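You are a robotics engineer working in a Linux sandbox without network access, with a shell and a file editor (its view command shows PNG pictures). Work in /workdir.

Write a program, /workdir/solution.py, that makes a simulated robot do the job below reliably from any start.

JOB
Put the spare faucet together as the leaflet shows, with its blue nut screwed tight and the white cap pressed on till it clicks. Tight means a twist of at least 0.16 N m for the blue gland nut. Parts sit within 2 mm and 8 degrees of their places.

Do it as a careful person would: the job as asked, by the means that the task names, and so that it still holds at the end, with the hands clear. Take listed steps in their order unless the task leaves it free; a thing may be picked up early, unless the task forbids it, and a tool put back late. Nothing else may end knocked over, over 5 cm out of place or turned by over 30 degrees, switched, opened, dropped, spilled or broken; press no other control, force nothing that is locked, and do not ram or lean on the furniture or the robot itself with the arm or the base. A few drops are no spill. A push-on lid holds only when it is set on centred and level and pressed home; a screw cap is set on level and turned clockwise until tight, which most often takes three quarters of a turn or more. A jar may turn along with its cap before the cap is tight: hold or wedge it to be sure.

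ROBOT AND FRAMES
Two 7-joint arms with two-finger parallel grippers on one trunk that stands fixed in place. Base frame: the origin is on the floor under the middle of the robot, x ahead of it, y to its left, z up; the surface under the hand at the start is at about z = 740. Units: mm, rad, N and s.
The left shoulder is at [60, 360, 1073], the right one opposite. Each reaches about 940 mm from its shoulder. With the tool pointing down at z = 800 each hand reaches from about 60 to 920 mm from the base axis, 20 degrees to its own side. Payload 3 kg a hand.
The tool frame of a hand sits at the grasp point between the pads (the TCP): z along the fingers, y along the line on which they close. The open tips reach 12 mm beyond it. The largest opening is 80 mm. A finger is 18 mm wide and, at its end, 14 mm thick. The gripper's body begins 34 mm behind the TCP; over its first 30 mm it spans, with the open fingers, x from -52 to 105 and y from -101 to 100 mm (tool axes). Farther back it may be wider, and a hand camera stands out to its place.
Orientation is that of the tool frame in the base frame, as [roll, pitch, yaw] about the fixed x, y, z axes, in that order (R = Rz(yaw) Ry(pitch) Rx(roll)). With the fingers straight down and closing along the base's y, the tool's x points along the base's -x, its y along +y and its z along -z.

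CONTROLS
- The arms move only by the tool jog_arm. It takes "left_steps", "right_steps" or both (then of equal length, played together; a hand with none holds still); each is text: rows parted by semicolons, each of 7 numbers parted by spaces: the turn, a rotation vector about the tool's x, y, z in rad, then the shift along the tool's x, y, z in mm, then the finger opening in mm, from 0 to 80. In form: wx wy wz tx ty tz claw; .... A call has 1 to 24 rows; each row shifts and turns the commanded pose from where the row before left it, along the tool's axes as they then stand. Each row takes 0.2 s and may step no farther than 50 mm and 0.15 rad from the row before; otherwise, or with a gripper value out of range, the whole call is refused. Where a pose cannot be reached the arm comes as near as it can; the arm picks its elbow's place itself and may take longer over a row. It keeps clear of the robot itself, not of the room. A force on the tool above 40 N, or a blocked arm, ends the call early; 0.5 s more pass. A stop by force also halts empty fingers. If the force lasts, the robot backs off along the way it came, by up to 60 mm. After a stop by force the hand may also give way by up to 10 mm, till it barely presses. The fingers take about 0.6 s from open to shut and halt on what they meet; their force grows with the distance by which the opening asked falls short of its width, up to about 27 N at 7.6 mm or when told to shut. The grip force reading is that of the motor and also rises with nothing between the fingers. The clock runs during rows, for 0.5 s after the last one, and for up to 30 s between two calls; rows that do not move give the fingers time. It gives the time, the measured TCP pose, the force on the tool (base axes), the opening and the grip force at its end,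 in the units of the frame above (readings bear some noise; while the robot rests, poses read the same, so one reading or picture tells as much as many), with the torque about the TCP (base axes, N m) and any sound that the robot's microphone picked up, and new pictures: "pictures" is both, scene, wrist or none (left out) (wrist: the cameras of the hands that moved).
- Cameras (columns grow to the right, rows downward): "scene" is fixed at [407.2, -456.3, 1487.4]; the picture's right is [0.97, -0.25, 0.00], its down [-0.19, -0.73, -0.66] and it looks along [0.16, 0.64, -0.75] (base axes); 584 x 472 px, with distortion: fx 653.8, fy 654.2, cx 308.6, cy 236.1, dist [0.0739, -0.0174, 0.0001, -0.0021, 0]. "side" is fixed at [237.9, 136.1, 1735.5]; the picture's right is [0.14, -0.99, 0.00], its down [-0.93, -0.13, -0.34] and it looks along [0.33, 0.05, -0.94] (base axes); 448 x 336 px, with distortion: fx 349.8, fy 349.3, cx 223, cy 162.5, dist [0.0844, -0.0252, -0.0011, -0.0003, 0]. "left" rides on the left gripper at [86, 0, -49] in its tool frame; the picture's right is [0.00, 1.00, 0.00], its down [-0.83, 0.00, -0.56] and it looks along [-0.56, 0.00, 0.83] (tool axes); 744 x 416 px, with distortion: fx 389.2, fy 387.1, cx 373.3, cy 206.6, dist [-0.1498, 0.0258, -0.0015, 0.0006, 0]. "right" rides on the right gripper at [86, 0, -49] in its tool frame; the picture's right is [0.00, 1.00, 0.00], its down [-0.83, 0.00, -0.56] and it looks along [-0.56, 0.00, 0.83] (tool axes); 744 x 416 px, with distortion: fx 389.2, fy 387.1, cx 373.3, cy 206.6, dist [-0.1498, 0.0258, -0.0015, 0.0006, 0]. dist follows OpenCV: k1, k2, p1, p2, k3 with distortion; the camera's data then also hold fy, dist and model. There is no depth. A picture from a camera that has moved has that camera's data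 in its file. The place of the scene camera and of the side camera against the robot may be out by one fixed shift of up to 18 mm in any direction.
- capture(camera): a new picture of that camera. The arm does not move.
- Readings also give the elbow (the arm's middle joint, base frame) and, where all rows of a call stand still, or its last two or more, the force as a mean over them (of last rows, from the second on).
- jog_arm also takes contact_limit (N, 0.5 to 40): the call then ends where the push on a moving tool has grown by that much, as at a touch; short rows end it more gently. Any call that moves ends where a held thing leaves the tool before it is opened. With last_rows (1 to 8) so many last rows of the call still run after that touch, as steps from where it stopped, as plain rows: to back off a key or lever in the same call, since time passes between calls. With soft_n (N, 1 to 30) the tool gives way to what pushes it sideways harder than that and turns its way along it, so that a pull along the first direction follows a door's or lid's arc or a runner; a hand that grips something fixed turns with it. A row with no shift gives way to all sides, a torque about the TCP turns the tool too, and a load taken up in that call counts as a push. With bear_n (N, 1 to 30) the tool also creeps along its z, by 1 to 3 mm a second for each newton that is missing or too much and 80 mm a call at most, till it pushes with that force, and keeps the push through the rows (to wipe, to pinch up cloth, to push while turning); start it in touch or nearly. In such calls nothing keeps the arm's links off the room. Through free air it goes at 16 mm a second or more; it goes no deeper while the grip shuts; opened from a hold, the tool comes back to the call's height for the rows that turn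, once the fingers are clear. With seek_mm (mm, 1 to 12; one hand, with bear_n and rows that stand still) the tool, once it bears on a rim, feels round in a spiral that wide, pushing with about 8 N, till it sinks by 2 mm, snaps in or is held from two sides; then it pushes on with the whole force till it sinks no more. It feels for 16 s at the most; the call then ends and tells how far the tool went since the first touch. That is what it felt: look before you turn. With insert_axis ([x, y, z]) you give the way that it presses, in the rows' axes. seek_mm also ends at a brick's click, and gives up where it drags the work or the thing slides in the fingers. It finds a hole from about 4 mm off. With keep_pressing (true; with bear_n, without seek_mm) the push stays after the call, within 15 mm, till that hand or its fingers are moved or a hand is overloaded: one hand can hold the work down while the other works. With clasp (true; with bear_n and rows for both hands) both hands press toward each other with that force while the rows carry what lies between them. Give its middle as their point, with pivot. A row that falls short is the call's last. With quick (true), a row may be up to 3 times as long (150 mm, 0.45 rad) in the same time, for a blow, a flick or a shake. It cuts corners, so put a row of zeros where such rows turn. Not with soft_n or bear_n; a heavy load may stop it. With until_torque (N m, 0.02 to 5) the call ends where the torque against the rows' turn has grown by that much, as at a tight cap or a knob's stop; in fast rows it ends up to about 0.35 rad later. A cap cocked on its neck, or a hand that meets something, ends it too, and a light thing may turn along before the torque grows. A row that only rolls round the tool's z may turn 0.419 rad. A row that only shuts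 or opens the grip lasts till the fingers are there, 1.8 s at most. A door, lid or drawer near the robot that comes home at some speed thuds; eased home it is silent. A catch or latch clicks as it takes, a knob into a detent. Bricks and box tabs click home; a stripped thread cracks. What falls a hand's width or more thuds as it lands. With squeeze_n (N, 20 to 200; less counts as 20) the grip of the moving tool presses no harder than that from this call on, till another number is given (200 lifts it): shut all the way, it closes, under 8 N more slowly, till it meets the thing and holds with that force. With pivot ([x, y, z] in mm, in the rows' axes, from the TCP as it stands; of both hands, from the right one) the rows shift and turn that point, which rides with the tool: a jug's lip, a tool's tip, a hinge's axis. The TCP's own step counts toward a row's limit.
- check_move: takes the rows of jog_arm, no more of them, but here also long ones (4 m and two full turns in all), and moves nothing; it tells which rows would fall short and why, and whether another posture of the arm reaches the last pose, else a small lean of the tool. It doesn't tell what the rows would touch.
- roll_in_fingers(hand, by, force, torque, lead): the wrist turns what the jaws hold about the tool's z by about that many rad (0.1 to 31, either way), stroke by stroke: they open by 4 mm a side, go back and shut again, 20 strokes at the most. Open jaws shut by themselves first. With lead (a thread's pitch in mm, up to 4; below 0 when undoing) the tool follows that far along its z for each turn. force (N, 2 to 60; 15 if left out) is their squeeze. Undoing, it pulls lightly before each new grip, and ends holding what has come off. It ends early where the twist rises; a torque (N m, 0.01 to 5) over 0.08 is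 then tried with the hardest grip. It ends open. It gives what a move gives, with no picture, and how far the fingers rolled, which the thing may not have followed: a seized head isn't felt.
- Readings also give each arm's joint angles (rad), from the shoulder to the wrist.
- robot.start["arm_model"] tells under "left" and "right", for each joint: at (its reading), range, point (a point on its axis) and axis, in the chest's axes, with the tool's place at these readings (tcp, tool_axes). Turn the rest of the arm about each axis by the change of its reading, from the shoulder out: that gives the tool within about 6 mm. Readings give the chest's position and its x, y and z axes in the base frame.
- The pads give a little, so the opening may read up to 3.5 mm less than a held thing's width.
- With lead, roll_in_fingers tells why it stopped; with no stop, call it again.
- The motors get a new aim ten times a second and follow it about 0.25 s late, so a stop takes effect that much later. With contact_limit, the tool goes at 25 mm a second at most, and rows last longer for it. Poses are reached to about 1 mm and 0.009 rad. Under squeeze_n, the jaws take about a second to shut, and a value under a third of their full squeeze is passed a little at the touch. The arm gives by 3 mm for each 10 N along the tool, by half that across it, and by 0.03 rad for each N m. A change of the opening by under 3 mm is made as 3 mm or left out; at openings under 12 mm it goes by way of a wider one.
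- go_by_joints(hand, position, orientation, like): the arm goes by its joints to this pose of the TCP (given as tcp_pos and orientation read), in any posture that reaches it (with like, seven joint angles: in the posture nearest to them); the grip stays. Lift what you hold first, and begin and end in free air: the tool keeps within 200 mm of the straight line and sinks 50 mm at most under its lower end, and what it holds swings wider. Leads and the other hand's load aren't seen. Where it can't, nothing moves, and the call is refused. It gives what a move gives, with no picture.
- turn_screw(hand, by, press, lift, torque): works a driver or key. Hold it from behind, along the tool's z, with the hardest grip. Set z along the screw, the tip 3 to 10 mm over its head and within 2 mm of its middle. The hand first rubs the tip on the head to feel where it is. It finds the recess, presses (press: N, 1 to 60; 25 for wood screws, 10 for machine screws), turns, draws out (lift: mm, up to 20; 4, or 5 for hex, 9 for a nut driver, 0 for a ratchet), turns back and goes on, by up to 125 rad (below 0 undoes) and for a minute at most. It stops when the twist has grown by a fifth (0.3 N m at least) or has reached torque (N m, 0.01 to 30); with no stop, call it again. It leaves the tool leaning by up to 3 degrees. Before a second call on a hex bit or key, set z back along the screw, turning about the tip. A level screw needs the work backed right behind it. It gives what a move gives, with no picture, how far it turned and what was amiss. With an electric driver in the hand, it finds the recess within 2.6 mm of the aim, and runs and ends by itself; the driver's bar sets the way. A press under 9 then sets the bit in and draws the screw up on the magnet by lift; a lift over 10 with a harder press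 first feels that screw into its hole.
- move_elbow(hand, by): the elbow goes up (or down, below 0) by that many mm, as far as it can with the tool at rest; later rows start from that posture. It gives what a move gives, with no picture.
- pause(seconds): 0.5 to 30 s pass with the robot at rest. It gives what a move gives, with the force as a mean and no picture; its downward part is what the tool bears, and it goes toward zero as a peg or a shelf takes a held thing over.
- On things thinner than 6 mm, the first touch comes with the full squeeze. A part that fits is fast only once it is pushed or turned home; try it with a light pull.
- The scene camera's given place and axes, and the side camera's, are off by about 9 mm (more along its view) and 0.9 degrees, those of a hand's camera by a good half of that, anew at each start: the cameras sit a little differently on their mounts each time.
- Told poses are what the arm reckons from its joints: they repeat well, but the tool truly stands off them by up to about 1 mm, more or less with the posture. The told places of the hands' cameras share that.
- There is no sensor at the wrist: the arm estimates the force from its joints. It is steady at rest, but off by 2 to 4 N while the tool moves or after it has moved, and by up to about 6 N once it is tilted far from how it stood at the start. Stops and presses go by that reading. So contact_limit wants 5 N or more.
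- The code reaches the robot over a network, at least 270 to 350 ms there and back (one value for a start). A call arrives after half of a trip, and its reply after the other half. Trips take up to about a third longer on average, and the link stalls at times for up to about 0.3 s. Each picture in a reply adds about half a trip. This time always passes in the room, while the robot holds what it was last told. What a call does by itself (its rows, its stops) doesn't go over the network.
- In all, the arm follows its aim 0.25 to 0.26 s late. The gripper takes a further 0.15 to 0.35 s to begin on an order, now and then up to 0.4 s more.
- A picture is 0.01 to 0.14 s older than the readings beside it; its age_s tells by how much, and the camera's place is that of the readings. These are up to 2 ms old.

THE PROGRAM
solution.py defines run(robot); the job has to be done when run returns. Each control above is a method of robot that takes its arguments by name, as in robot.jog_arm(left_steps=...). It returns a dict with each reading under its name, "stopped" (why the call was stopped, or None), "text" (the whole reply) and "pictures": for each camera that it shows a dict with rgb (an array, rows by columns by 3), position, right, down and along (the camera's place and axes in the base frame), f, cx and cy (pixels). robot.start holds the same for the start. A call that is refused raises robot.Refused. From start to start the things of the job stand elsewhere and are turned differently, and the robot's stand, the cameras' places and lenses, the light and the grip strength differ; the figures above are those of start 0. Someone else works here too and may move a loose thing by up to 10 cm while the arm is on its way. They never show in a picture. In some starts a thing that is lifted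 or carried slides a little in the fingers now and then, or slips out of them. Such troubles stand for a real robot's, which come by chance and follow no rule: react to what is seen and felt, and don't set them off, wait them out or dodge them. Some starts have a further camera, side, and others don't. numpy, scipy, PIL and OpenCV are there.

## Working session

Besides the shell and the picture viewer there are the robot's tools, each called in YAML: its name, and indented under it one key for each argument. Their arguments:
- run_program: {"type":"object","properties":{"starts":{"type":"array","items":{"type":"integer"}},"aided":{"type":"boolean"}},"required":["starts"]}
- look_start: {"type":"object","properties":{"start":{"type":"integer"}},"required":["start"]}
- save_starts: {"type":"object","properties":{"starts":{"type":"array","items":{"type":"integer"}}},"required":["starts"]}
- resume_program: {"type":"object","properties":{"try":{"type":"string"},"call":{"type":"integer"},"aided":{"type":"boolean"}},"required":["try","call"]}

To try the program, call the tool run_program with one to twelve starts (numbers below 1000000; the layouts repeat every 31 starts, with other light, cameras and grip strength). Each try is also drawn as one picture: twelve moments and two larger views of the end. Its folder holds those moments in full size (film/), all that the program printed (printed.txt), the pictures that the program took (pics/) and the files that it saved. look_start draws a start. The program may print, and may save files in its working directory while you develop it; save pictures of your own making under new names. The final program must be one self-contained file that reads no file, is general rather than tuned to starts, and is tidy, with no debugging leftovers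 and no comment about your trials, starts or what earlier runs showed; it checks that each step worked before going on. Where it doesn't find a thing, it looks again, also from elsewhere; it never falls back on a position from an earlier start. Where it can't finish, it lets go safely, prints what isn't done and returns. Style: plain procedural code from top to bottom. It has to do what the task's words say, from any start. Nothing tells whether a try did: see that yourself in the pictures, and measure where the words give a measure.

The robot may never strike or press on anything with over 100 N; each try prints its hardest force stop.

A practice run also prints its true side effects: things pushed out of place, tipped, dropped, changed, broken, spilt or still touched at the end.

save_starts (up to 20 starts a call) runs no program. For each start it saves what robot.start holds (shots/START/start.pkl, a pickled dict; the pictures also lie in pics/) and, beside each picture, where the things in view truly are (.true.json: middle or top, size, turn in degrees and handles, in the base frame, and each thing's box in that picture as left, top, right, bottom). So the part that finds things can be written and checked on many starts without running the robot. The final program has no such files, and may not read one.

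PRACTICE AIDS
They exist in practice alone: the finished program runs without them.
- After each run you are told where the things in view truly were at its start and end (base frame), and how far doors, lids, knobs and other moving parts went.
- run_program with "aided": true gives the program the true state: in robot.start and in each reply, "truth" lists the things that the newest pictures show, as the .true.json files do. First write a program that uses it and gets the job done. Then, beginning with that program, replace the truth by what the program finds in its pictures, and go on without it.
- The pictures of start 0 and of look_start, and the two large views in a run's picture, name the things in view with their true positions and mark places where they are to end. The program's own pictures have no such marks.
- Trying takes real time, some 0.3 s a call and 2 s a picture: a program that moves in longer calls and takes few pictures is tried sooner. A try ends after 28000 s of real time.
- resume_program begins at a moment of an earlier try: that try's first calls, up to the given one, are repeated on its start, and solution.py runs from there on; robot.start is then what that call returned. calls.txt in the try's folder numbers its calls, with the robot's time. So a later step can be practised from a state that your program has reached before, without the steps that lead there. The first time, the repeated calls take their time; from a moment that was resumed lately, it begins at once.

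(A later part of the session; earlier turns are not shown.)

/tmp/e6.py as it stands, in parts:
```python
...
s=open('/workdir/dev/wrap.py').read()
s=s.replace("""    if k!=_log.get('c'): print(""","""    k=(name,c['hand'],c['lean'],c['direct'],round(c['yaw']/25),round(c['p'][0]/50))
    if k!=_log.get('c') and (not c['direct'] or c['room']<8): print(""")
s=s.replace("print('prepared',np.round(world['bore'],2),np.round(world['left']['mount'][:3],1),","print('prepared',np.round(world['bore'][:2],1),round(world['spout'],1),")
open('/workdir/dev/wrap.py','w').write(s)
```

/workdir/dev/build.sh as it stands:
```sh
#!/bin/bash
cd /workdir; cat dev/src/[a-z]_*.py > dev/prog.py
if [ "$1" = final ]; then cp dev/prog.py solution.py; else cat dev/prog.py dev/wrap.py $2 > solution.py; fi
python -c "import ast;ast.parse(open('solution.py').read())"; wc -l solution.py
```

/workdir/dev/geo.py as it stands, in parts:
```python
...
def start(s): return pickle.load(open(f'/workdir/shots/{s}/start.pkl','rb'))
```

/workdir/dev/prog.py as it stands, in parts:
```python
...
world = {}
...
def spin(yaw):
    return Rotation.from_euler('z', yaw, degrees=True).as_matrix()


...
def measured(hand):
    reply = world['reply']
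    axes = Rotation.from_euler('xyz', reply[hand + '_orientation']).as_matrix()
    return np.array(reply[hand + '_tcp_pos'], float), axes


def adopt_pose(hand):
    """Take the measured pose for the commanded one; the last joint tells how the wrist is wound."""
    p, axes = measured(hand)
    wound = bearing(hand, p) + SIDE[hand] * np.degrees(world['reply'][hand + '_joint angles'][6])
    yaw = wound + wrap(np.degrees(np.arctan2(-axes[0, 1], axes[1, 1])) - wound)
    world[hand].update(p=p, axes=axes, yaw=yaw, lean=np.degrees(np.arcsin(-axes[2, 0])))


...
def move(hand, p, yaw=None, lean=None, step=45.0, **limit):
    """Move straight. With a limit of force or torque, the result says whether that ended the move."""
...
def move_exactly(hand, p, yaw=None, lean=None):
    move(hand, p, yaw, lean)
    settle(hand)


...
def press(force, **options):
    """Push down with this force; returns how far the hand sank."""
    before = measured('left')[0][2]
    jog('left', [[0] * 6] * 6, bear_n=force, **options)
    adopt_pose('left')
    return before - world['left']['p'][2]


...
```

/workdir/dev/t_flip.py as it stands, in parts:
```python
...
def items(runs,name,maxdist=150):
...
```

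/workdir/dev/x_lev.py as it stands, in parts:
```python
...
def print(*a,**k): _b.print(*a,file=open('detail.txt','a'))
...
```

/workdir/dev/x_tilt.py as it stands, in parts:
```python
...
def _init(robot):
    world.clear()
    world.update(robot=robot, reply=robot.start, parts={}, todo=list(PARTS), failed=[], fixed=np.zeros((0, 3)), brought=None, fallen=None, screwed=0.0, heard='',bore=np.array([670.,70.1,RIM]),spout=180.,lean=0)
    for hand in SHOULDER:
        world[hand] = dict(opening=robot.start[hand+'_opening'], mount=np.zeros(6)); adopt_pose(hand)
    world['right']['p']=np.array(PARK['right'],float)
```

View /workdir/dev/m.png

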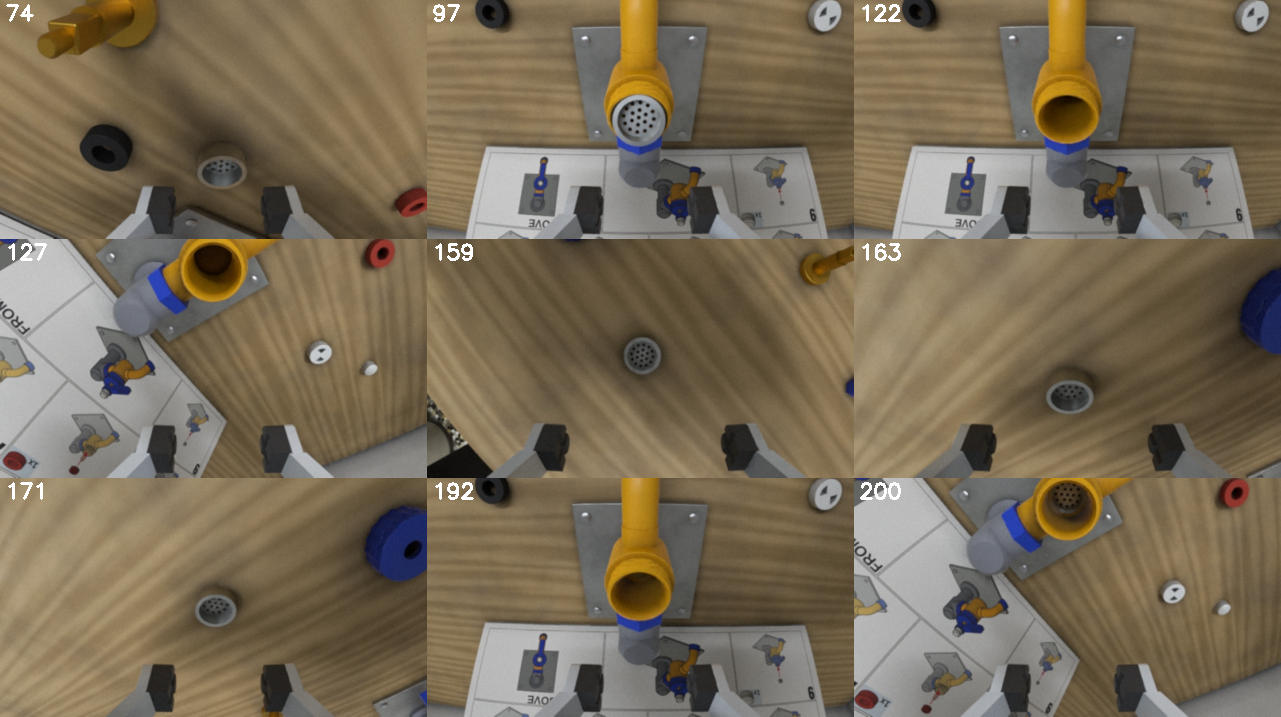

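```bash
cd /workdir; cat > dev/t_dur.py <<'E'
import sys,glob
for a in sys.argv[1:]:
    run=glob.glob(f'/workdir/runs/{a}*')[0]
    L=[l.split() for l in open(run+'/calls.txt')]
    t0=0; out=[]
    for l in L:
        t=float(l[1]); out.append((l[0]+':' if int(l[0])%10==0 else '')+('C' if l[3]=='capture' else 'E' if l[3]=='move_elbow' else f'{t-t0:.1f}')); t0=t
    print(a,' '.join(out[55:]))
E
python dev/t_dur.py 090_start7114 091_start7114; grep "press<" runs/091_start7114/log.txt | cut -c1-60
```

```text
090_start7114 1.1 1.0 C 3.4 60:1.9 1.8 1.0 C 1.8 C 1.8 1.9 1.7 2.1 70:2.3 1.2 1.1 1.1 1.1 1.0 1.8 2.1 2.1 1.5 80:1.2 1.3 1.1 1.1 1.1 C 1.4 1.4 1.1 C 90:1.6 2.7 1.9 C 1.9 1.1 1.1 C 1.8 1.8 100:1.1 1.9 2.1 2.7 1.3 1.0 1.9 1.3 1.6 1.5 110:1.1 1.2 C 1.6 1.3 1.1 1.1 C 1.4 2.5 120:1.8 C 1.9 1.1 C 1.7 1.8 2.2 2.0 2.3 130:1.2 1.1 1.0 1.2 1.0 1.9 1.2 1.6 1.5 1.5 140:1.3 1.1 C 1.4 1.3 1.1 C 1.3 1.1 1.1 150:C 1.8 1.2 1.4 1.0 1.1 2.5 2.0 2.2 1.4 160:1.6 1.1 1.0 1.1 C 1.4 3.3 1.2 1.6 1.5 170:1.5 1.4 1.5 1.4 1.2 1.1 C 1.4 1.2 1.4 180:1.3 1.0 C 1.9 1.3 1.6 1.1 1.1 C 2.1 190:4.4 1.7 1.1 1.2 C 2.1 5.7 2.6 E 1.6 200:1.1 1.1 C 2.1 4.3 1.5 1.0 C 1.9 1.3 210:2.0 C 2.3 1.3 1.6 1.1 C 1.6 1.2 C 220:1.7 1.9 1.1 1.1 1.1 1.6 2.1 4.2 1.9 1.3 230:1.1 2.5 1.7 2.2 1.9 1.8 1.6 1.7 1.6 1.7 240:1.0 1.1 1.1 3.6 1.7 1.1 1.1 C 2.0 C 250:1.5 1.5 1.1 2.1 1.7 2.2 1.1 1.1 1.7 2.3 260:1.7 1.0 1.7 2.0 2.7 1.1 1.1 1.2 1.0 3.7 270:1.7 1.2 1.3 1.2 C 1.7 1.3 1.1 3.4 2.1 280:1.2 1.2 1.1 1.7 2.3 1.1 1.1 1.2 1.0 1.1 290:1.1 1.1 1.6 1.7 1.5 2.4 1.7 1.1 C 1.8 300:1.2 1.0 C 1.6 1.9 1.6 2.2 2.4 1.1 1.1 310:1.1 1.0 1.1 1.1 5.6 1.9 1.6 1.5 1.1 1.0 320:1.1 1.1 C 3.7 1.1 1.8 1.7 1.8 1.7 1.7 330:1.7 1.7 1.1 C 1.7 C 1.7 2.0 2.2 2.0 340:4.0 2.0 1.1 1.1 1.1 2.6 1.7 2.1 2.0 1.8 350:1.7 1.7 1.7 1.7 1.2 1.0 3.6 1.6 1.2 1.1 360:1.1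 C 1.9 1.0 C 1.7 1.9 2.2 2.1 2.7 370:1.0 1.1 1.0 1.2 1.0 1.1 1.0 5.8 1.9 1.7 380:1.5 1.1 1.1 1.2 1.1 C 2.0 1.3 1.9 1.1 390:1.1 2.2 3.9 1.7 4.9 2.2 3.5 1.6 4.9 2.3 400:3.5 1.6 4.9 2.2 3.9 1.5 4.8 2.2 1.4 1.7 410:1.3 2.2 3.5 1.5 4.9 2.2 3.5 1.6 4.9 2.1 420:3.4 1.8 4.9 1.0 1.1 1.1 2.0 3.4 1.7 5.1 430:2.1 5.1 1.5 4.4 2.2 4.0 2.1 5.0 2.1 3.6 440:1.6 4.9 2.2 3.7 1.5 4.9 2.2 1.5 1.7 1.4 450:2.2 1.1 1.7 1.6 5.3 1.7 1.1 C 1.8 C 460:1.5 1.9 1.7 2.1 4.7 1.1 1.0 1.3 1.1 1.0 470:1.1 4.4 1.7 1.2 1.4 1.1 1.1 C 1.3 1.1 480:1.1 C 3.3 1.7 1.0 C 1.9 C 1.5 1.9 490:1.7 2.1 2.8 1.3 1.0 1.1 2.5 2.1 2.5 1.3 500:1.1 1.0 1.1 C 1.4 C 3.3 1.1
091_start7114 2.9 1.9 1.7 C 60:1.8 1.2 1.1 1.0 C 1.7 1.9 1.7 2.0 2.4 70:1.3 1.1 1.1 1.1 1.9 2.0 2.1 1.4 1.2 1.3 80:1.1 1.1 1.0 C 1.4 1.3 1.2 C 1.5 2.7 90:1.7 C 1.8 1.1 C 1.6 1.8 1.2 1.0 1.1 100:1.8 2.1 2.7 1.2 1.1 1.1 1.8 2.1 2.5 1.4 110:1.2 1.2 1.1 C 1.4 1.3 1.1 C 1.4 2.3 120:1.7 1.1 1.0 1.1 C 1.7 1.0 1.1 1.0 C 130:1.5 1.9 1.7 2.1 2.3 1.3 1.1 1.0 1.9 2.0 140:2.1 1.5 1.5 1.2 1.1 C 1.6 1.4 1.0 1.1 150:C 1.4 1.2 1.0 C 1.4 3.4 1.1 1.0 2.3 160:1.4 1.5 1.5 2.2 1.5 1.1 1.1 C 1.4 1.2 170:1.6 C 1.9 1.3 1.7 C 2.2 4.3 1.7 1.0 180:C 2.3 5.7 2.7 E 1.6 1.2 C 2.3 4.3 190:1.5 C 2.1 1.2 1.9 1.1 1.1 1.0 C 2.3 200:1.3 1.6 1.1 C 1.8 1.2 C 1.8 1.9 1.6 210:2.2 4.1 1.8 2.4 1.7 2.1 2.0 1.7 1.6 1.8 220:1.7 1.6 3.5 1.7 1.1 C 2.0 C 1.8 1.3 230:1.1 1.0 1.0 1.2 1.1 1.0 1.7 1.7 2.2 1.8 240:2.3 1.5 1.1 2.0 1.9 2.8 1.0 1.2 1.0 1.1 250:1.1 1.0 4.0 1.7 1.3 1.3 1.1 1.0 C 1.8 260:1.3 1.2 1.1 3.3 2.0 1.1 1.2 1.8 2.3 1.2 270:1.1 1.7 1.7 1.5 2.3 1.8 1.1 1.0 1.2 C 280:2.0 1.1 1.1 C 1.7 1.8 2.2 2.1 2.4 1.0 290:1.1 5.7 1.9 1.6 1.5 1.1 1.0 1.0 C 3.8 300:1.1 1.6 1.7 1.6 1.8 1.6 1.7 1.7 C 1.6 310:1.1 1.1 1.1 C 1.7 1.9 2.1 2.1 3.7 2.1 320:1.0 2.5 1.6 2.1 2.0 1.7 1.6 1.7 1.7 1.7 330:3.4 1.7 1.1 1.1 1.0 C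 1.8 1.1 C 2.0 340:1.8 2.2 2.2 2.7 1.1 1.1 1.1 1.1 1.1 1.1 350:5.6 2.0 1.7 1.5 1.1 C 2.1 1.2 1.1 1.9 360:1.1 2.5 3.5 1.5 4.8 2.3 3.9 1.6 5.0 2.3 370:3.5 1.6 4.9 2.1 5.1 1.7 4.9 1.2 1.1 1.0 380:2.3 3.5 1.5 4.9 2.1 4.2 1.7 3.7 2.1 3.5 390:1.6 4.9 2.2 4.0 1.5 4.8 2.4 2.2 1.4 1.9 400:1.1 1.1 2.2 5.0 1.8 4.9 2.0 3.4 1.7 4.9 410:1.0 1.1 1.0 2.0 3.8 1.5 4.9 2.2 3.6 1.5 420:4.3 2.1 1.5 1.7 1.3 2.0 1.3 1.6 1.6 5.3 430:1.7 1.1 1.1 1.1 C 1.9 C 1.6 1.9 1.0 440:1.1 1.2 1.6 2.1 4.7 1.0 1.1 4.4 1.7 1.3 450:1.3 C 1.3 C 3.2 1.7 1.1 C 1.8 1.1 460:1.2 1.1 C 1.7 1.8 1.7 2.0 3.0 1.0 1.1 470:2.5 2.1 2.5 1.3 1.3 1.2 1.1 1.1 C 1.5 480:1.1 C 3.5 1.0
75 110.5 press<put_on<fit<persist l [720.0, 69.9, 856.7] y-0
107 154.5 press<put_on<fit<persist l [720.6, 70.6, 856.8] y-
139 197.8 press<put_on<fit<persist l [719.3, 70.7, 856.8] y-
264 392.8 press<seat_spindle<persist l [720.7, 69.5, 891.8] 
471 796.9 press<press_cap<put_on<fit l [721.7, 70.0, 889.8] 
```

```bash
cd /workdir; awk '$1>=101 && $1<=111' runs/091_start7114/log.txt | cut -c1-250; cat dev/x_tilt.py; python dev/t_rel.py 2>&1 | tail -20
```

```text
101 144.5 move<glide<rise<take l [547.4, -38.1, 925.8] y-39.9 l-0.0 F[2.4, -0.6, -2.3] Tz-0.13 o24.8 e[ 238  259 1328]   
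102 147.2 move<glide<travel<put_on l [720.8, 71.6, 925.1] y-0.2 l-0.0 F[0.4, -2.3, -1.7] Tz-0.18 o24.8 e[ 308  268 1265]   
103 148.4 move<glide<travel<put_on l [720.7, 71.1, 876.9] y-0.2 l0.1 F[1.4, 1.1, -0.1] Tz0.06 o24.8 e[ 319  264 1247]   
104 149.5 move<settle<travel<put_on l [719.6, 70.5, 875.2] y-0.2 l-0.0 F[2.0, 0.6, -0.9] Tz-0.07 o24.8 e[ 319  263 1247]   
105 150.6 move<move_exactly<put_on<fit l [720.0, 70.3, 865.6] y-0.2 l0.1 F[1.3, -1.2, -0.1] Tz-0.09 o24.8 e[ 321  262 1243]   
106 152.4 move<put_on<fit<persist l [720.3, 70.5, 860.3] y-0.2 l0.1 F[2.9, 0.1, 4.5] Tz-0.06 o24.8 e[ 323  262 1240] {'contact_limit': 7}  
107 154.5 press<put_on<fit<persist l [720.6, 70.6, 856.8] y-0.2 l0.2 F[1.9, 0.7, 11.2] Tz-0.06 o24.8 e[ 324  262 1238] {'bear_n': 11}  
108 157.0 set_fingers<let_go<put_on<fit l [720.7, 70.6, 856.8] y-0.2 l-0.0 F[1.9, -0.1, 0.2] Tz-0.05 o43.9 e[ 324  261 1238]   
109 158.4 move<glide<rise<let_go l [720.5, 70.4, 918.9] y-0.2 l0.1 F[1.4, -0.4, -2.4] Tz-0.26 o43.9 e[ 309  267 1263]   
110 159.6 move<glide<travel<look_at_faucet l [736.3, 72.3, 919.0] y0.3 l-0.0 F[0.9, -1.0, -0.3] Tz-0.19 o43.9 e[ 318  265 1249]   
111 160.8 move<glide<travel<look_at_faucet l [736.7, 72.0, 886.9] y0.3 l-0.4 F[2.9, -0.7, 0.1] Tz-0.2 o43.9 e[ 326  262 1236]   

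def _show(tag):
    r=world['reply']; c=world['robot'].capture(camera='left')
    print(tag,r['left_tcp_pos'],r['left_contact_force'],(r.get('stopped') or '')[:40],[(t['name'][6:10],*[int(v) for v in t['centre']],'tilt',t['tilt'],'yaw',int(t['yaw'])) for t in c['truth'] if any(k in t['name'] for k in('seat','strainer','disc')) and t['centre'][2]>780])
def _init(robot):
    world.clear()
    world.update(robot=robot, reply=robot.start, parts={}, todo=list(PARTS), failed=[], fixed=np.zeros((0, 3)), brought=None, fallen=None, screwed=0.0, heard='',bore=np.array([670.,70.1,RIM]),spout=180.,lean=0)
    for hand in SHOULDER:
        world[hand] = dict(opening=robot.start[hand+'_opening'], mount=np.zeros(6)); adopt_pose(hand)
    world['right']['p']=np.array(PARK['right'],float)
058_start339/l 242 [ 1.8  1.7  4.5 -1.6  1.2 25.7] (False, False)
062_start256/l 118 [ 2.   1.7  3.7 -1.6  0.6 24.6] (False, False)
078_start7030/ 230 [ 1.8  1.6  2.4 -1.1  0.3 26. ] (False, False)
040_start273/l 147 [ 1.5  1.5  3.4 -0.1  0.1 25.9] (False, False)
062_start5018/ 121 [ 1.5  1.5  3.7 -2.   0.5 26.6] (False, False)
065_start6031/ 175 [ 0.1  1.4  2.2 -0.7  0.4 26.4] (False, False)
042_start273/l 131 [ 1.2  1.3  2.4 -0.5  0.  25.9] (False, False)
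065_start6029/ 130 [ 0.1  1.3  0.1 -1.4  0.6 26.2] (False, False)
078_start7030/ 116 [ 1.9  1.3  2.3 -1.1  0.2 25.6] (False, False)
047_start295/l 122 [ 1.2  1.1  1.6 -1.1  0.2 25.2] (False, False)
072_start8000/ 126 [ 1.5  1.1  1.1 -1.2  0.4 25.2] (False, False)
--- short bins: n, loaded (dz<-0.7), median dFz
-2 -0.5 34 0 0.4 []
-0.5 0 49 1 0.4 [[-0.1, 1.7, -1.2, 0.6, 25.9]]
0 0.3 42 4 0.8 [[0.5, 2.4, -0.8, 0.1, 25.1], [1.6, 2.3, -0.8, 0.1, 26.9], [-0.3, 1.1, -0.9, 0.4, 25.0], [-0.1, 0.7, -1.3, 1.2, 26.8]]
0.3 0.5 19 3 1.0 [[0.4, 1.0, -0.7, 0.8, 25.3], [0.6, 1.4, -0.8, 0.1, 25.9], [0.2, 1.7, -1.0, 0.1, 26.2]]
0.5 0.7 14 2 0.8 [[1.3, 2.9, -1.1, 0.3, 25.9], [0.7, 2.5, -1.3, 0.1, 25.2]]
0.7 0.9 15 4 0.9 [[0.7, 0.4, -1.0, 0.1, 25.5], [1.4, 1.3, -1.1, 0.2, 25.2], [0.8, 1.3, -1.1, 1.2, 26.4], [1.5, 2.1, -2.0, 0.3, 25.7]]
0.9 1.2 6 4 1.0 
1.2 3 12 7 3.0 
```

```bash
cd /workdir; cat > dev/x_txt.py <<'E'

def run(robot):
    print(robot.start['text'][:900])
E
cat dev/prog.py dev/x_txt.py > solution.py
```

```text
(no output)
```

resume_program:
  try: "090_start7114"
  call: 107

```text
start 7114: the program ran to its end; ended at 156 s after 0 calls; force stops 1, the hardest at 40 N; side effects: tp seat is still touched; picture: runs/092_start7114/film.png
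truly, at the start (base frame, mm): steel strainer cup middle [631.0, 176.0, 746.0], turned -123.0 degrees; black seat ring middle [545.0, -39.0, 745.0], turned 66.0 degrees; white valve disc middle [799.0, 262.0, 745.0], turned 80.0 degrees; brass spindle middle [779.0, -237.0, 766.0], turned -22.0 degrees; red packing ring middle [559.0, 173.0, 745.0], turned -21.0 degrees; blue faucet lever middle [615.0, 9.0, 746.0], turned 95.0 degrees; blue gland nut middle [793.0, -137.0, 748.0], turned -37.0 degrees; white lever cap middle [617.0, 350.0, 746.0], turned -78.0 degrees
truly, at the end (base frame, mm): steel strainer cup middle [720.0, 70.0, 800.0], turned -93.0 degrees; black seat ring middle [720.0, 71.0, 845.0], turned 106.0 degrees; white valve disc middle [799.0, 262.0, 745.0], turned 80.0 degrees; brass spindle middle [779.0, -237.0, 766.0], turned -22.0 degrees; red packing ring middle [559.0, 173.0, 745.0], turned -21.0 degrees; blue faucet lever middle [615.0, 9.0, 746.0], turned 95.0 degrees; blue gland nut middle [793.0, -137.0, 748.0], turned -37.0 degrees; white lever cap middle [617.0, 350.0, 746.0], turned -78.0 degrees; faucet leaflet middle [950.0, 143.0, 873.0], turned -87.0 degrees; fan wheel middle [620.0, -460.0, 761.0], turned -90.0 degrees
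clock: 155.7
left_tcp_pos: [720.1, 70.8, 857.1]
left_orientation: [3.138, 0.0, -3.136]
left_contact_force: [2.1, 0.6, -0.4]
left_mean force: [0.38, 0.77, 2.93]
left_wrist_torque: [-0.03, 0.28, 0.01]
left_opening: 24.8
left_gripper_force: 33.0
left_joint angles: [0.323, 0.787, 0.115, 1.461, -0.108, 0.902, 0.478]
left_elbow: [323.9, 261.9, 1238.0]
right_tcp_pos: [359.7, -540.3, 1060.3]
right_orientation: [-3.138, 0.004, 2.602]
right_contact_force: [-0.7, -0.5, 0.6]
right_mean force: [-0.86, -0.06, 0.41]
right_wrist_torque: [-0.07, -0.03, -0.1]
right_opening: 79.9
right_gripper_force: 0.1
right_joint angles: [-0.506, -0.618, -0.033, 2.688, -0.024, 1.068, 0.019]
right_elbow: [-41.9, -306.0, 1378.2]
left joints allow a turn about the tool's z of: [4.538, -1.92]
chest position: [0.1, 0.2, 1072.9]
chest axes: [[1.0, 0.0, 0.0], [0.0, 1.0, 0.0], [0.0, 0.0, 1.0]]
stops so far: 1, the hardest at 40
```

```bash
cd /workdir; cat > dev/x_e.py <<'E'

def _st(tag):
    r=world['reply']; print(tag,r['clock'],r['left_tcp_pos'],r['left_contact_force'],r.get('left_mean force'),r['left_opening'],r.get('stopped'))
def run(robot):
    _init(robot); world['left']['opening']=0
    _st('before')
    press(11); _st('press')
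E
cat dev/prog.py dev/x_tilt.py dev/x_e.py > solution.py; grep -n "tips=" dev/src/a_head.py
```

```text
45:    'strainer': dict(colour='grey', tone=(0.0, -0.17, 0.3), drums=[(14, 0, 12.2)], tips=6, width=26.5, seat=-51),
46:    'seat ring': dict(colour='grey', tone=(-0.9, -0.16, 0.33), drums=[(14, 0, 9.8)], tips=5.5, width=26.5, seat=-39),
47:    'disc': dict(colour='grey', tone=(0.55, -0.17, 0.31), drums=[(14, 0, 11)], tips=5.5, width=26.5, seat=-28),
48:    'spindle': dict(colour='brass', tone=(-0.6, 0.26, -1.1), tips=21, width=11, seat=-17,
50:    'packing ring': dict(colour='red', tone=(-1.0, 0.8, 0.1), drums=[(14, 0, 10.2)], tips=5.5, width=26.5, seat=-9),
51:    'nut': dict(colour='blue', tone=(-0.65, -0.55, 1.27), drums=[(22.5, 0, 16.3)], tips=6, width=43.7, seat=-10),
52:    'lever': dict(colour='blue', tone=(-0.65, -0.55, 1.27), drums=[(11.5, 0, 11.5)], tips=2.5, width=22, seat=16),
53:    'cap': dict(colour='grey', tone=(0.55, -0.17, 0.31), drums=[(9, 0, 10), (7, 10, 11.5)], tips=4, width=17, seat=29),
```

resume_program:
  try: "090_start7114"
  call: 106

```text
start 7114: the program ran to its end; ended at 157 s after 1 calls; force stops 0; side effects: tp seat is still touched; picture: runs/093_start7114/film.png
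truly, at the start (base frame, mm): steel strainer cup middle [631.0, 176.0, 746.0], turned -123.0 degrees; black seat ring middle [545.0, -39.0, 745.0], turned 66.0 degrees; white valve disc middle [799.0, 262.0, 745.0], turned 80.0 degrees; brass spindle middle [779.0, -237.0, 766.0], turned -22.0 degrees; red packing ring middle [559.0, 173.0, 745.0], turned -21.0 degrees; blue faucet lever middle [615.0, 9.0, 746.0], turned 95.0 degrees; blue gland nut middle [793.0, -137.0, 748.0], turned -37.0 degrees; white lever cap middle [617.0, 350.0, 746.0], turned -78.0 degrees
truly, at the end (base frame, mm): steel strainer cup middle [720.0, 70.0, 800.0], turned -93.0 degrees; black seat ring middle [720.0, 70.0, 845.0], turned 106.0 degrees; white valve disc middle [799.0, 262.0, 745.0], turned 80.0 degrees; brass spindle middle [779.0, -237.0, 766.0], turned -22.0 degrees; red packing ring middle [559.0, 173.0, 745.0], turned -21.0 degrees; blue faucet lever middle [615.0, 9.0, 746.0], turned 95.0 degrees; blue gland nut middle [793.0, -137.0, 748.0], turned -37.0 degrees; white lever cap middle [617.0, 350.0, 746.0], turned -78.0 degrees; faucet leaflet middle [950.0, 143.0, 873.0], turned -87.0 degrees; fan wheel middle [620.0, -460.0, 761.0], turned -90.0 degrees
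before 154.4 [720.1, 70.6, 858.6] [1.2, 0.5, -0.8] None 24.8 None
press 156.4 [720.5, 70.7, 856.9] [0.9, -1.5, 9.8] [-1.31, 0.09, 9.8] 24.8 None
```

```bash
cd /workdir; cat > dev/x_e.py <<'E'

def run(robot):
    _init(robot); world['left']['opening']=0
    hand='left'; rng=np.random.default_rng(1)
    res={}
    for i in range(72):
        method=('press','slow','slow3')[i%3]; off=(0,1.3)[(i//3)%2]; a=rng.uniform(0,360)
        aim=np.array([720.2,70.5,858.3])+spin(a)@(off,0,0)
        try:
            move(hand,(*world[hand]['p'][:2],866)); adopt_pose(hand); move_exactly(hand,aim+(0,0,7),0,0)
            move(hand,aim,step=1.5,contact_limit=7)
            short=measured(hand)[0][2]-aim[2]
            if short>2.5: short-=press(8)
            if method=='press': press(11); st=world['reply']['stopped']
            else:
                st=None
                try: move(hand,aim-(0,0,2.5 if method=='slow' else 1.8),step=0.5)
                except Trouble as t: st=str(t)
            r=world['reply']
            res.setdefault((method,off),[]).append(f"{short:.1f}>{r['left_tcp_pos'][2]-aim[2]:.1f}/{r['left_contact_force'][2]:.0f}"+('!' if st else ''))
            if st: print(i,method,off,st[:120])
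        except Trouble as t: print(i,'trouble',t)
    for k,v in res.items(): print(k,' '.join(v))
E
cat dev/prog.py dev/x_tilt.py dev/x_e.py > solution.py
```

```text
(no output)
```

resume_program:
  try: "090_start7114"
  call: 106

```text
start 7114: the program ran to its end; ended at 688 s after 360 calls; force stops 2, the hardest at 40 N; side effects: tp seat is still touched; picture: runs/094_start7114/film.png
truly, at the start (base frame, mm): steel strainer cup middle [631.0, 176.0, 746.0], turned -123.0 degrees; black seat ring middle [545.0, -39.0, 745.0], turned 66.0 degrees; white valve disc middle [799.0, 262.0, 745.0], turned 80.0 degrees; brass spindle middle [779.0, -237.0, 766.0], turned -22.0 degrees; red packing ring middle [559.0, 173.0, 745.0], turned -21.0 degrees; blue faucet lever middle [615.0, 9.0, 746.0], turned 95.0 degrees; blue gland nut middle [793.0, -137.0, 748.0], turned -37.0 degrees; white lever cap middle [617.0, 350.0, 746.0], turned -78.0 degrees
truly, at the end (base frame, mm): black seat ring middle [719.0, 70.0, 846.0], turned 105.0 degrees; white valve disc middle [799.0, 262.0, 745.0], turned 80.0 degrees; brass spindle middle [779.0, -237.0, 766.0], turned -22.0 degrees; red packing ring middle [559.0, 173.0, 745.0], turned -21.0 degrees; blue faucet lever middle [615.0, 9.0, 746.0], turned 95.0 degrees; blue gland nut middle [793.0, -137.0, 748.0], turned -37.0 degrees; white lever cap middle [617.0, 350.0, 746.0], turned -78.0 degrees; faucet leaflet middle [950.0, 143.0, 873.0], turned -87.0 degrees; fan wheel middle [620.0, -460.0, 761.0], turned -90.0 degrees
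3 press 1.3 stopped in row 6 (left hand): the force on the tool passed its limit at 40 N (the readings are from after the stop); the
33 press 1.3 stopped in row 6 (left hand): the force on the tool passed its limit at 40 N (the readings are from after the stop); the
('press', 0) 0.0>-1.4/11 0.0>-1.3/11 0.6>-1.5/11 0.0>-1.5/10 -0.1>-1.5/12 0.0>-1.3/10 -0.2>-1.4/11 -0.5>-1.6/11 -0.1>-1.5/11 0.0>-1.7/12 0.1>-1.5/10 -0.4>-1.5/11
('slow', 0) 0.6>-1.4/1 0.2>-1.5/1 0.7>-1.6/2 -0.2>-1.4/2 -0.1>-1.6/3 0.5>-1.6/3 0.5>-1.5/3 0.5>-1.5/1 -0.3>-1.5/3 -0.5>-1.4/2 -0.3>-1.6/2 -0.1>-1.7/4
('slow3', 0) 1.1>-1.4/-1 0.2>-1.2/-0 0.5>-1.4/0 -0.7>-1.5/2 -0.7>-1.4/1 0.5>-1.3/2 -0.1>-1.4/2 0.3>-1.7/0 0.8>0.5/4 0.8>0.5/3 1.0>-1.5/0 0.0>-1.6/1
('press', 1.3) 2.0>-1.6/0! 1.8>1.3/12 1.8>-1.4/12 0.8>-1.5/10 1.3>-1.4/10 1.6>-1.3/2! 0.0>-1.5/12 0.2>-1.5/12 0.8>-1.5/11 1.8>0.9/10 0.9>-1.6/11 2.0>1.1/10
('slow', 1.3) 0.4>-1.5/3 1.2>-1.4/3 2.5>1.7/6 1.8>-1.4/2 1.4>-1.5/2 1.6>-1.4/2 0.4>-1.4/0 1.7>-1.4/3 0.8>-1.4/2 1.4>0.9/6 1.6>0.8/5 0.4>-1.4/1
('slow3', 1.3) 2.0>1.3/3 1.6>1.2/6 -0.6>-0.7/2 2.0>1.8/6 2.1>1.8/7 1.2>0.8/3 1.5>1.0/3 0.1>-1.3/2 1.1>0.8/4 2.2>-0.3/2 0.2>-1.4/1 0.8>-0.1/4
```

```bash
cd /workdir; python - <<'E'
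p='dev/src/e_steps.py'; s=open(p).read()
old="""        press(11)
"""
new="""        move(hand, (*world[hand]['p'][:2], aim[2] - 3), step=0.5)
"""
assert s.count(old)==1
open(p,'w').write(s.replace(old,new))
E
dev/build.sh final; cp solution.py dev/final_v11.py; diff dev/final_v10.py solution.py; python -m pyflakes solution.py 2>&1 | head; python -c "import ast;ast.parse(open('solution.py').read())"
```

```text
1508 solution.py
1250c1250
<         press(11)
---
>         move(hand, (*world[hand]['p'][:2], aim[2] - 3), step=0.5)
python3.13: No module named pyflakes
```

run_program:
  starts: [7115,7116,7117,7118,7119,7120,7121,7122,7124,7125,7126,7127]

```text
start 7115: the program ran to its end; ended at 875 s after 534 calls; force stops 0; side effects: none; picture: runs/095_start7115/film.png
truly, at the start (base frame, mm): steel strainer cup middle [733.0, 217.0, 746.0], turned 119.0 degrees; black seat ring middle [596.0, -95.0, 745.0], turned -20.0 degrees; white valve disc middle [612.0, 277.0, 745.0], turned 46.0 degrees; brass spindle middle [680.0, -275.0, 766.0], turned -72.0 degrees; red packing ring middle [845.0, 168.0, 745.0], turned -36.0 degrees; blue faucet lever middle [732.0, -53.0, 746.0], turned -72.0 degrees; blue gland nut middle [548.0, 42.0, 748.0], turned 11.0 degrees; white lever cap middle [655.0, 213.0, 746.0], turned -123.0 degrees
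truly, at the end (base frame, mm): steel strainer cup middle [720.0, 70.0, 800.0], turned 128.0 degrees; black seat ring middle [720.0, 70.0, 811.0], turned 17.0 degrees; white valve disc middle [720.0, 70.0, 822.0], turned 89.0 degrees; red packing ring middle [720.0, 70.0, 841.0], turned -44.0 degrees; blue faucet lever middle [692.0, 70.0, 867.0], turned 180.0 degrees; blue gland nut middle [720.0, 70.0, 844.0], turned 42.0 degrees; white lever cap middle [720.0, 70.0, 880.0], turned -113.0 degrees; fan wheel middle [620.0, -460.0, 761.0], turned -90.0 degrees

start 7116: the program ran to its end; ended at 1073 s after 672 calls; force stops 0; side effects: none; picture: runs/095_start7116/film.png
truly, at the start (base frame, mm): steel strainer cup middle [563.0, 451.0, 746.0], turned -152.0 degrees; black seat ring middle [711.0, 342.0, 745.0], turned -18.0 degrees; white valve disc middle [859.0, 430.0, 745.0], turned -138.0 degrees; brass spindle middle [613.0, -3.0, 766.0], turned 11.0 degrees; red packing ring middle [823.0, 359.0, 745.0], turned 4.0 degrees; blue faucet lever middle [729.0, -120.0, 746.0], turned 32.0 degrees; blue gland nut middle [547.0, 116.0, 748.0], turned 75.0 degrees; white lever cap middle [606.0, 108.0, 746.0], turned 41.0 degrees; faucet leaflet middle [960.0, 108.0, 873.0], turned -92.0 degrees
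truly, at the end (base frame, mm): steel strainer cup middle [720.0, 170.0, 800.0], turned -118.0 degrees; black seat ring middle [721.0, 170.0, 811.0], turned -2.0 degrees; white valve disc middle [720.0, 170.0, 822.0], turned -91.0 degrees; brass spindle middle [720.0, 170.0, 854.0], turned 89.0 degrees; red packing ring middle [720.0, 170.0, 841.0], turned 21.0 degrees; blue faucet lever middle [692.0, 171.0, 867.0], turned 179.0 degrees; blue gland nut middle [720.0, 170.0, 844.0], turned 105.0 degrees; white lever cap middle [720.0, 170.0, 880.0], turned -10.0 degrees; fan wheel middle [620.0, -360.0, 761.0], turned -90.0 degrees
fitting the strainer: stopped in row 4 (left hand): the held thing left the tool; the commanded pose is now the measured one
fitting the spindle: stopped in row 5 (left hand): the held thing left the tool; the commanded pose is now the measured one
fitting the spindle: stopped in row 6 (left hand): the held thing left the tool; the commanded pose is now the measured one

start 7117: the program ran to its end; ended at 825 s after 519 calls; force stops 0; side effects: none; picture: runs/095_start7117/film.png
truly, at the start (base frame, mm): steel strainer cup middle [567.0, 297.0, 746.0], turned 49.0 degrees; black seat ring middle [751.0, 191.0, 745.0], turned -114.0 degrees; white valve disc middle [657.0, 6.0, 745.0], turned 52.0 degrees; brass spindle middle [553.0, -236.0, 766.0], turned 14.0 degrees; red packing ring middle [621.0, 85.0, 745.0], turned 60.0 degrees; blue faucet lever middle [806.0, -79.0, 746.0], turned 97.0 degrees; blue gland nut middle [673.0, -68.0, 748.0], turned 35.0 degrees; white lever cap middle [814.0, 168.0, 746.0], turned 89.0 degrees; faucet leaflet middle [952.0, 173.0, 873.0], turned -91.0 degrees
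truly, at the end (base frame, mm): steel strainer cup middle [720.0, 70.0, 800.0], turned 58.0 degrees; black seat ring middle [720.0, 70.0, 811.0], turned -54.0 degrees; white valve disc middle [720.0, 71.0, 822.0], turned 88.0 degrees; brass spindle middle [720.0, 70.0, 854.0], turned 90.0 degrees; red packing ring middle [720.0, 70.0, 841.0], turned 150.0 degrees; blue faucet lever middle [692.0, 70.0, 867.0], turned -179.0 degrees; blue gland nut middle [720.0, 70.0, 844.0], turned 55.0 degrees; white lever cap middle [720.0, 70.0, 880.0], turned 79.0 degrees; fan wheel middle [620.0, -460.0, 761.0], turned -90.0 degrees; faucet leaflet middle [952.0, 173.0, 873.0], turned -91.0 degrees

start 7118: the program ran to its end; ended at 706 s after 427 calls; force stops 0; side effects: none; picture: runs/095_start7118/film.png
truly, at the start (base frame, mm): steel strainer cup middle [588.0, 467.0, 746.0], turned -34.0 degrees; black seat ring middle [466.0, 60.0, 745.0], turned 153.0 degrees; white valve disc middle [549.0, 368.0, 745.0], turned 15.0 degrees; brass spindle middle [449.0, -83.0, 766.0], turned 47.0 degrees; red packing ring middle [561.0, 283.0, 745.0], turned 115.0 degrees; blue faucet lever middle [644.0, 20.0, 746.0], turned 26.0 degrees; blue gland nut middle [541.0, 93.0, 748.0], turned 47.0 degrees; white lever cap middle [739.0, 451.0, 746.0], turned 106.0 degrees
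truly, at the end (base frame, mm): steel strainer cup middle [670.0, 170.0, 800.0], turned -48.0 degrees; black seat ring middle [670.0, 169.0, 811.0], turned 178.0 degrees; white valve disc middle [670.0, 170.0, 822.0], turned -91.0 degrees; brass spindle middle [670.0, 170.0, 854.0], turned 90.0 degrees; red packing ring middle [670.0, 170.0, 841.0], turned 125.0 degrees; blue faucet lever middle [642.0, 170.0, 867.0], turned -180.0 degrees; blue gland nut middle [670.0, 170.0, 844.0], turned 50.0 degrees; white lever cap middle [670.0, 170.0, 880.0], turned 97.0 degrees; faucet leaflet middle [920.0, 265.0, 873.0], turned -88.0 degrees; fan wheel middle [570.0, -360.0, 761.0], turned -90.0 degrees; blue blower case middle [687.0, -595.0, 770.0], turned -90.0 degrees; cream double gear middle [550.0, -800.0, 750.0], turned -90.0 degrees

start 7119: the program ran to its end; ended at 629 s after 394 calls; force stops 0; side effects: none; picture: runs/095_start7119/film.png
truly, at the start (base frame, mm): steel strainer cup middle [531.0, 262.0, 746.0], turned 80.0 degrees; black seat ring middle [568.0, 22.0, 745.0], turned 43.0 degrees; white valve disc middle [608.0, 308.0, 745.0], turned -159.0 degrees; brass spindle middle [654.0, 245.0, 766.0], turned 83.0 degrees; red packing ring middle [758.0, 361.0, 745.0], turned 70.0 degrees; blue faucet lever middle [471.0, -68.0, 746.0], turned -19.0 degrees; blue gland nut middle [542.0, 177.0, 748.0], turned -139.0 degrees; white lever cap middle [466.0, 157.0, 746.0], turned 153.0 degrees; faucet leaflet middle [908.0, 195.0, 873.0], turned -95.0 degrees
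truly, at the end (base frame, mm): steel strainer cup middle [670.0, 120.0, 800.0], turned 118.0 degrees; black seat ring middle [669.0, 120.0, 811.0], turned 24.0 degrees; white valve disc middle [670.0, 120.0, 822.0], turned -91.0 degrees; brass spindle middle [670.0, 120.0, 854.0], turned 91.0 degrees; red packing ring middle [670.0, 120.0, 841.0], turned 70.0 degrees; blue faucet lever middle [642.0, 120.0, 867.0], turned -179.0 degrees; blue gland nut middle [670.0, 120.0, 844.0], turned -124.0 degrees; white lever cap middle [670.0, 120.0, 880.0], turned -176.0 degrees; fan wheel middle [570.0, -410.0, 761.0], turned -90.0 degrees; faucet leaflet middle [908.0, 195.0, 873.0], turned -95.0 degrees

start 7120: the program ran to its end; ended at 685 s after 420 calls; force stops 0; side effects: none; picture: runs/095_start7120/film.png
truly, at the start (base frame, mm): steel strainer cup middle [602.0, 150.0, 746.0], turned 0.0 degrees; black seat ring middle [534.0, 157.0, 745.0], turned -85.0 degrees; white valve disc middle [481.0, -107.0, 745.0], turned -76.0 degrees; brass spindle middle [570.0, -198.0, 766.0], turned -70.0 degrees; red packing ring middle [710.0, -40.0, 745.0], turned 175.0 degrees; blue faucet lever middle [669.0, -138.0, 746.0], turned 120.0 degrees; blue gland nut middle [448.0, 66.0, 748.0], turned -174.0 degrees; white lever cap middle [598.0, -143.0, 746.0], turned 80.0 degrees; fan wheel middle [570.0, -460.0, 761.0], turned -90.0 degrees; blower side plate middle [737.0, -459.0, 765.0], turned -70.0 degrees; faucet leaflet middle [886.0, 67.0, 873.0], turned -94.0 degrees
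truly, at the end (base frame, mm): steel strainer cup middle [670.0, 70.0, 800.0], turned 53.0 degrees; black seat ring middle [670.0, 70.0, 811.0], turned -63.0 degrees; white valve disc middle [670.0, 70.0, 822.0], turned -89.0 degrees; brass spindle middle [670.0, 70.0, 854.0], turned 0.0 degrees; red packing ring middle [670.0, 70.0, 841.0], turned -145.0 degrees; blue faucet lever middle [642.0, 69.0, 867.0], turned -180.0 degrees; blue gland nut middle [670.0, 70.0, 844.0], turned -130.0 degrees; white lever cap middle [670.0, 70.0, 880.0], turned 120.0 degrees; fan wheel middle [570.0, -460.0, 761.0], turned -90.0 degrees

start 7121: the program ran to its end; ended at 705 s after 419 calls; force stops 0; side effects: none; picture: runs/095_start7121/film.png
truly, at the start (base frame, mm): steel strainer cup middle [753.0, 380.0, 746.0], turned -44.0 degrees; black seat ring middle [697.0, 26.0, 745.0], turned -154.0 degrees; white valve disc middle [671.0, 274.0, 745.0], turned 20.0 degrees; brass spindle middle [787.0, 200.0, 766.0], turned -89.0 degrees; red packing ring middle [525.0, 258.0, 745.0], turned -101.0 degrees; blue faucet lever middle [734.0, -57.0, 746.0], turned -41.0 degrees; blue gland nut middle [594.0, 153.0, 748.0], turned -95.0 degrees; white lever cap middle [703.0, 375.0, 746.0], turned -91.0 degrees
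truly, at the end (base frame, mm): steel strainer cup middle [720.0, 120.0, 800.0], turned -43.0 degrees; black seat ring middle [720.0, 120.0, 811.0], turned 139.0 degrees; white valve disc middle [720.0, 120.0, 822.0], turned 88.0 degrees; brass spindle middle [720.0, 120.0, 854.0], turned 0.0 degrees; red packing ring middle [720.0, 120.0, 841.0], turned -91.0 degrees; blue faucet lever middle [692.0, 120.0, 867.0], turned 180.0 degrees; blue gland nut middle [720.0, 120.0, 844.0], turned -22.0 degrees; white lever cap middle [720.0, 120.0, 880.0], turned -91.0 degrees; fan wheel middle [620.0, -410.0, 761.0], turned -90.0 degrees

start 7122: the program ran to its end; ended at 789 s after 491 calls; force stops 0; side effects: none; picture: runs/095_start7122/film.png
truly, at the start (base frame, mm): steel strainer cup middle [855.0, 359.0, 746.0], turned 125.0 degrees; black seat ring middle [737.0, 320.0, 745.0], turned 20.0 degrees; white valve disc middle [556.0, 288.0, 745.0], turned 62.0 degrees; brass spindle middle [535.0, -18.0, 766.0], turned 83.0 degrees; red packing ring middle [488.0, 352.0, 745.0], turned 74.0 degrees; blue faucet lever middle [632.0, -230.0, 746.0], turned 164.0 degrees; blue gland nut middle [484.0, 202.0, 748.0], turned 54.0 degrees; white lever cap middle [644.0, 227.0, 746.0], turned 74.0 degrees
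truly, at the end (base frame, mm): steel strainer cup middle [670.0, 120.0, 800.0], turned 156.0 degrees; black seat ring middle [670.0, 120.0, 811.0], turned 20.0 degrees; white valve disc middle [670.0, 121.0, 822.0], turned 91.0 degrees; brass spindle middle [670.0, 120.0, 854.0], turned 89.0 degrees; red packing ring middle [670.0, 120.0, 841.0], turned 74.0 degrees; blue faucet lever middle [642.0, 120.0, 867.0], turned 179.0 degrees; blue gland nut middle [670.0, 120.0, 844.0], turned 80.0 degrees; white lever cap middle [670.0, 120.0, 880.0], turned 144.0 degrees; fan wheel middle [570.0, -410.0, 761.0], turned -90.0 degrees

start 7124: the program ran to its end; ended at 694 s after 443 calls; force stops 0; side effects: none; picture: runs/095_start7124/film.png
truly, at the start (base frame, mm): steel strainer cup middle [737.0, 487.0, 746.0], turned 159.0 degrees; black seat ring middle [617.0, 78.0, 745.0], turned 6.0 degrees; white valve disc middle [461.0, 336.0, 745.0], turned -10.0 degrees; brass spindle middle [681.0, 281.0, 766.0], turned 29.0 degrees; red packing ring middle [627.0, 420.0, 745.0], turned -105.0 degrees; blue faucet lever middle [711.0, 58.0, 746.0], turned -130.0 degrees; blue gland nut middle [575.0, -21.0, 748.0], turned 77.0 degrees; white lever cap middle [623.0, 195.0, 746.0], turned -99.0 degrees
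truly, at the end (base frame, mm): steel strainer cup middle [720.0, 170.0, 800.0], turned 150.0 degrees; black seat ring middle [720.0, 170.0, 811.0], turned -15.0 degrees; white valve disc middle [720.0, 170.0, 822.0], turned 89.0 degrees; brass spindle middle [720.0, 170.0, 854.0], turned 90.0 degrees; red packing ring middle [720.0, 170.0, 841.0], turned -115.0 degrees; blue faucet lever middle [692.0, 170.0, 867.0], turned 180.0 degrees; blue gland nut middle [720.0, 170.0, 844.0], turned 122.0 degrees; white lever cap middle [720.0, 170.0, 880.0], turned -5.0 degrees; faucet leaflet middle [931.0, 292.0, 873.0], turned -77.0 degrees; fan wheel middle [620.0, -360.0, 761.0], turned -90.0 degrees

start 7125: the program ran to its end; ended at 794 s after 492 calls; force stops 0; side effects: none; picture: runs/095_start7125/film.png
truly, at the start (base frame, mm): steel strainer cup middle [533.0, -8.0, 746.0], turned 132.0 degrees; black seat ring middle [583.0, -210.0, 745.0], turned 34.0 degrees; white valve disc middle [602.0, -120.0, 745.0], turned 139.0 degrees; brass spindle middle [368.0, -25.0, 766.0], turned -170.0 degrees; red packing ring middle [561.0, 93.0, 745.0], turned 32.0 degrees; blue faucet lever middle [682.0, -247.0, 746.0], turned -116.0 degrees; blue gland nut middle [573.0, 203.0, 748.0], turned -19.0 degrees; white lever cap middle [581.0, 345.0, 746.0], turned 28.0 degrees; blower side plate middle [737.0, -459.0, 765.0], turned -70.0 degrees; fan wheel middle [570.0, -460.0, 761.0], turned -90.0 degrees
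truly, at the end (base frame, mm): steel strainer cup middle [670.0, 70.0, 800.0], turned 129.0 degrees; black seat ring middle [670.0, 70.0, 811.0], turned 85.0 degrees; white valve disc middle [670.0, 70.0, 822.0], turned -88.0 degrees; brass spindle middle [670.0, 70.0, 854.0], turned -90.0 degrees; red packing ring middle [670.0, 70.0, 841.0], turned 96.0 degrees; blue faucet lever middle [642.0, 70.0, 867.0], turned -180.0 degrees; blue gland nut middle [670.0, 70.0, 844.0], turned 3.0 degrees; white lever cap middle [670.0, 70.0, 880.0], turned 28.0 degrees; fan wheel middle [570.0, -460.0, 761.0], turned -90.0 degrees; faucet leaflet middle [896.0, 161.0, 873.0], turned -82.0 degrees

start 7126: the program ran to its end; ended at 679 s after 401 calls; force stops 0; side effects: none; picture: runs/095_start7126/film.png
truly, at the start (base frame, mm): steel strainer cup middle [552.0, 62.0, 746.0], turned -149.0 degrees; black seat ring middle [784.0, 166.0, 745.0], turned -89.0 degrees; white valve disc middle [641.0, 181.0, 745.0], turned -166.0 degrees; brass spindle middle [623.0, 97.0, 766.0], turned 30.0 degrees; red packing ring middle [569.0, 7.0, 745.0], turned -75.0 degrees; blue faucet lever middle [578.0, -72.0, 746.0], turned 118.0 degrees; blue gland nut middle [702.0, -77.0, 748.0], turned 77.0 degrees; white lever cap middle [707.0, 233.0, 746.0], turned 102.0 degrees
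truly, at the end (base frame, mm): steel strainer cup middle [670.0, 70.0, 800.0], turned -26.0 degrees; black seat ring middle [670.0, 70.0, 811.0], turned -109.0 degrees; white valve disc middle [669.0, 70.0, 822.0], turned -92.0 degrees; brass spindle middle [670.0, 69.0, 854.0], turned 180.0 degrees; red packing ring middle [670.0, 70.0, 841.0], turned -94.0 degrees; blue faucet lever middle [642.0, 70.0, 867.0], turned -180.0 degrees; blue gland nut middle [670.0, 70.0, 844.0], turned 109.0 degrees; white lever cap middle [670.0, 70.0, 880.0], turned 111.0 degrees; fan wheel middle [570.0, -460.0, 761.0], turned -90.0 degrees

start 7127: the program ran to its end; ended at 728 s after 440 calls; force stops 0; side effects: none; picture: runs/095_start7127/film.png
truly, at the start (base frame, mm): steel strainer cup middle [450.0, 247.0, 746.0], turned -50.0 degrees; black seat ring middle [541.0, 210.0, 745.0], turned -102.0 degrees; white valve disc middle [656.0, 282.0, 745.0], turned -92.0 degrees; brass spindle middle [663.0, -80.0, 766.0], turned 52.0 degrees; red packing ring middle [665.0, 32.0, 745.0], turned 54.0 degrees; blue faucet lever middle [580.0, 2.0, 746.0], turned 12.0 degrees; blue gland nut middle [547.0, 143.0, 748.0], turned 116.0 degrees; white lever cap middle [701.0, 349.0, 746.0], turned 49.0 degrees; faucet leaflet middle [895.0, 118.0, 873.0], turned -96.0 degrees; fan wheel middle [570.0, -410.0, 761.0], turned -90.0 degrees; blower side plate middle [737.0, -409.0, 765.0], turned -70.0 degrees
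truly, at the end (base frame, mm): steel strainer cup middle [669.0, 120.0, 800.0], turned -31.0 degrees; black seat ring middle [670.0, 120.0, 811.0], turned -54.0 degrees; white valve disc middle [670.0, 121.0, 822.0], turned -89.0 degrees; brass spindle middle [670.0, 120.0, 854.0], turned 91.0 degrees; red packing ring middle [670.0, 120.0, 841.0], turned -15.0 degrees; blue faucet lever middle [642.0, 120.0, 867.0], turned -179.0 degrees; blue gland nut middle [670.0, 120.0, 844.0], turned -173.0 degrees; white lever cap middle [670.0, 120.0, 880.0], turned 49.0 degrees; fan wheel middle [570.0, -410.0, 761.0], turned -90.0 degrees; faucet leaflet middle [895.0, 118.0, 873.0], turned -96.0 degrees
```

```bash
cd /workdir; python dev/t_end.py 095
```

```text
(no output)
```

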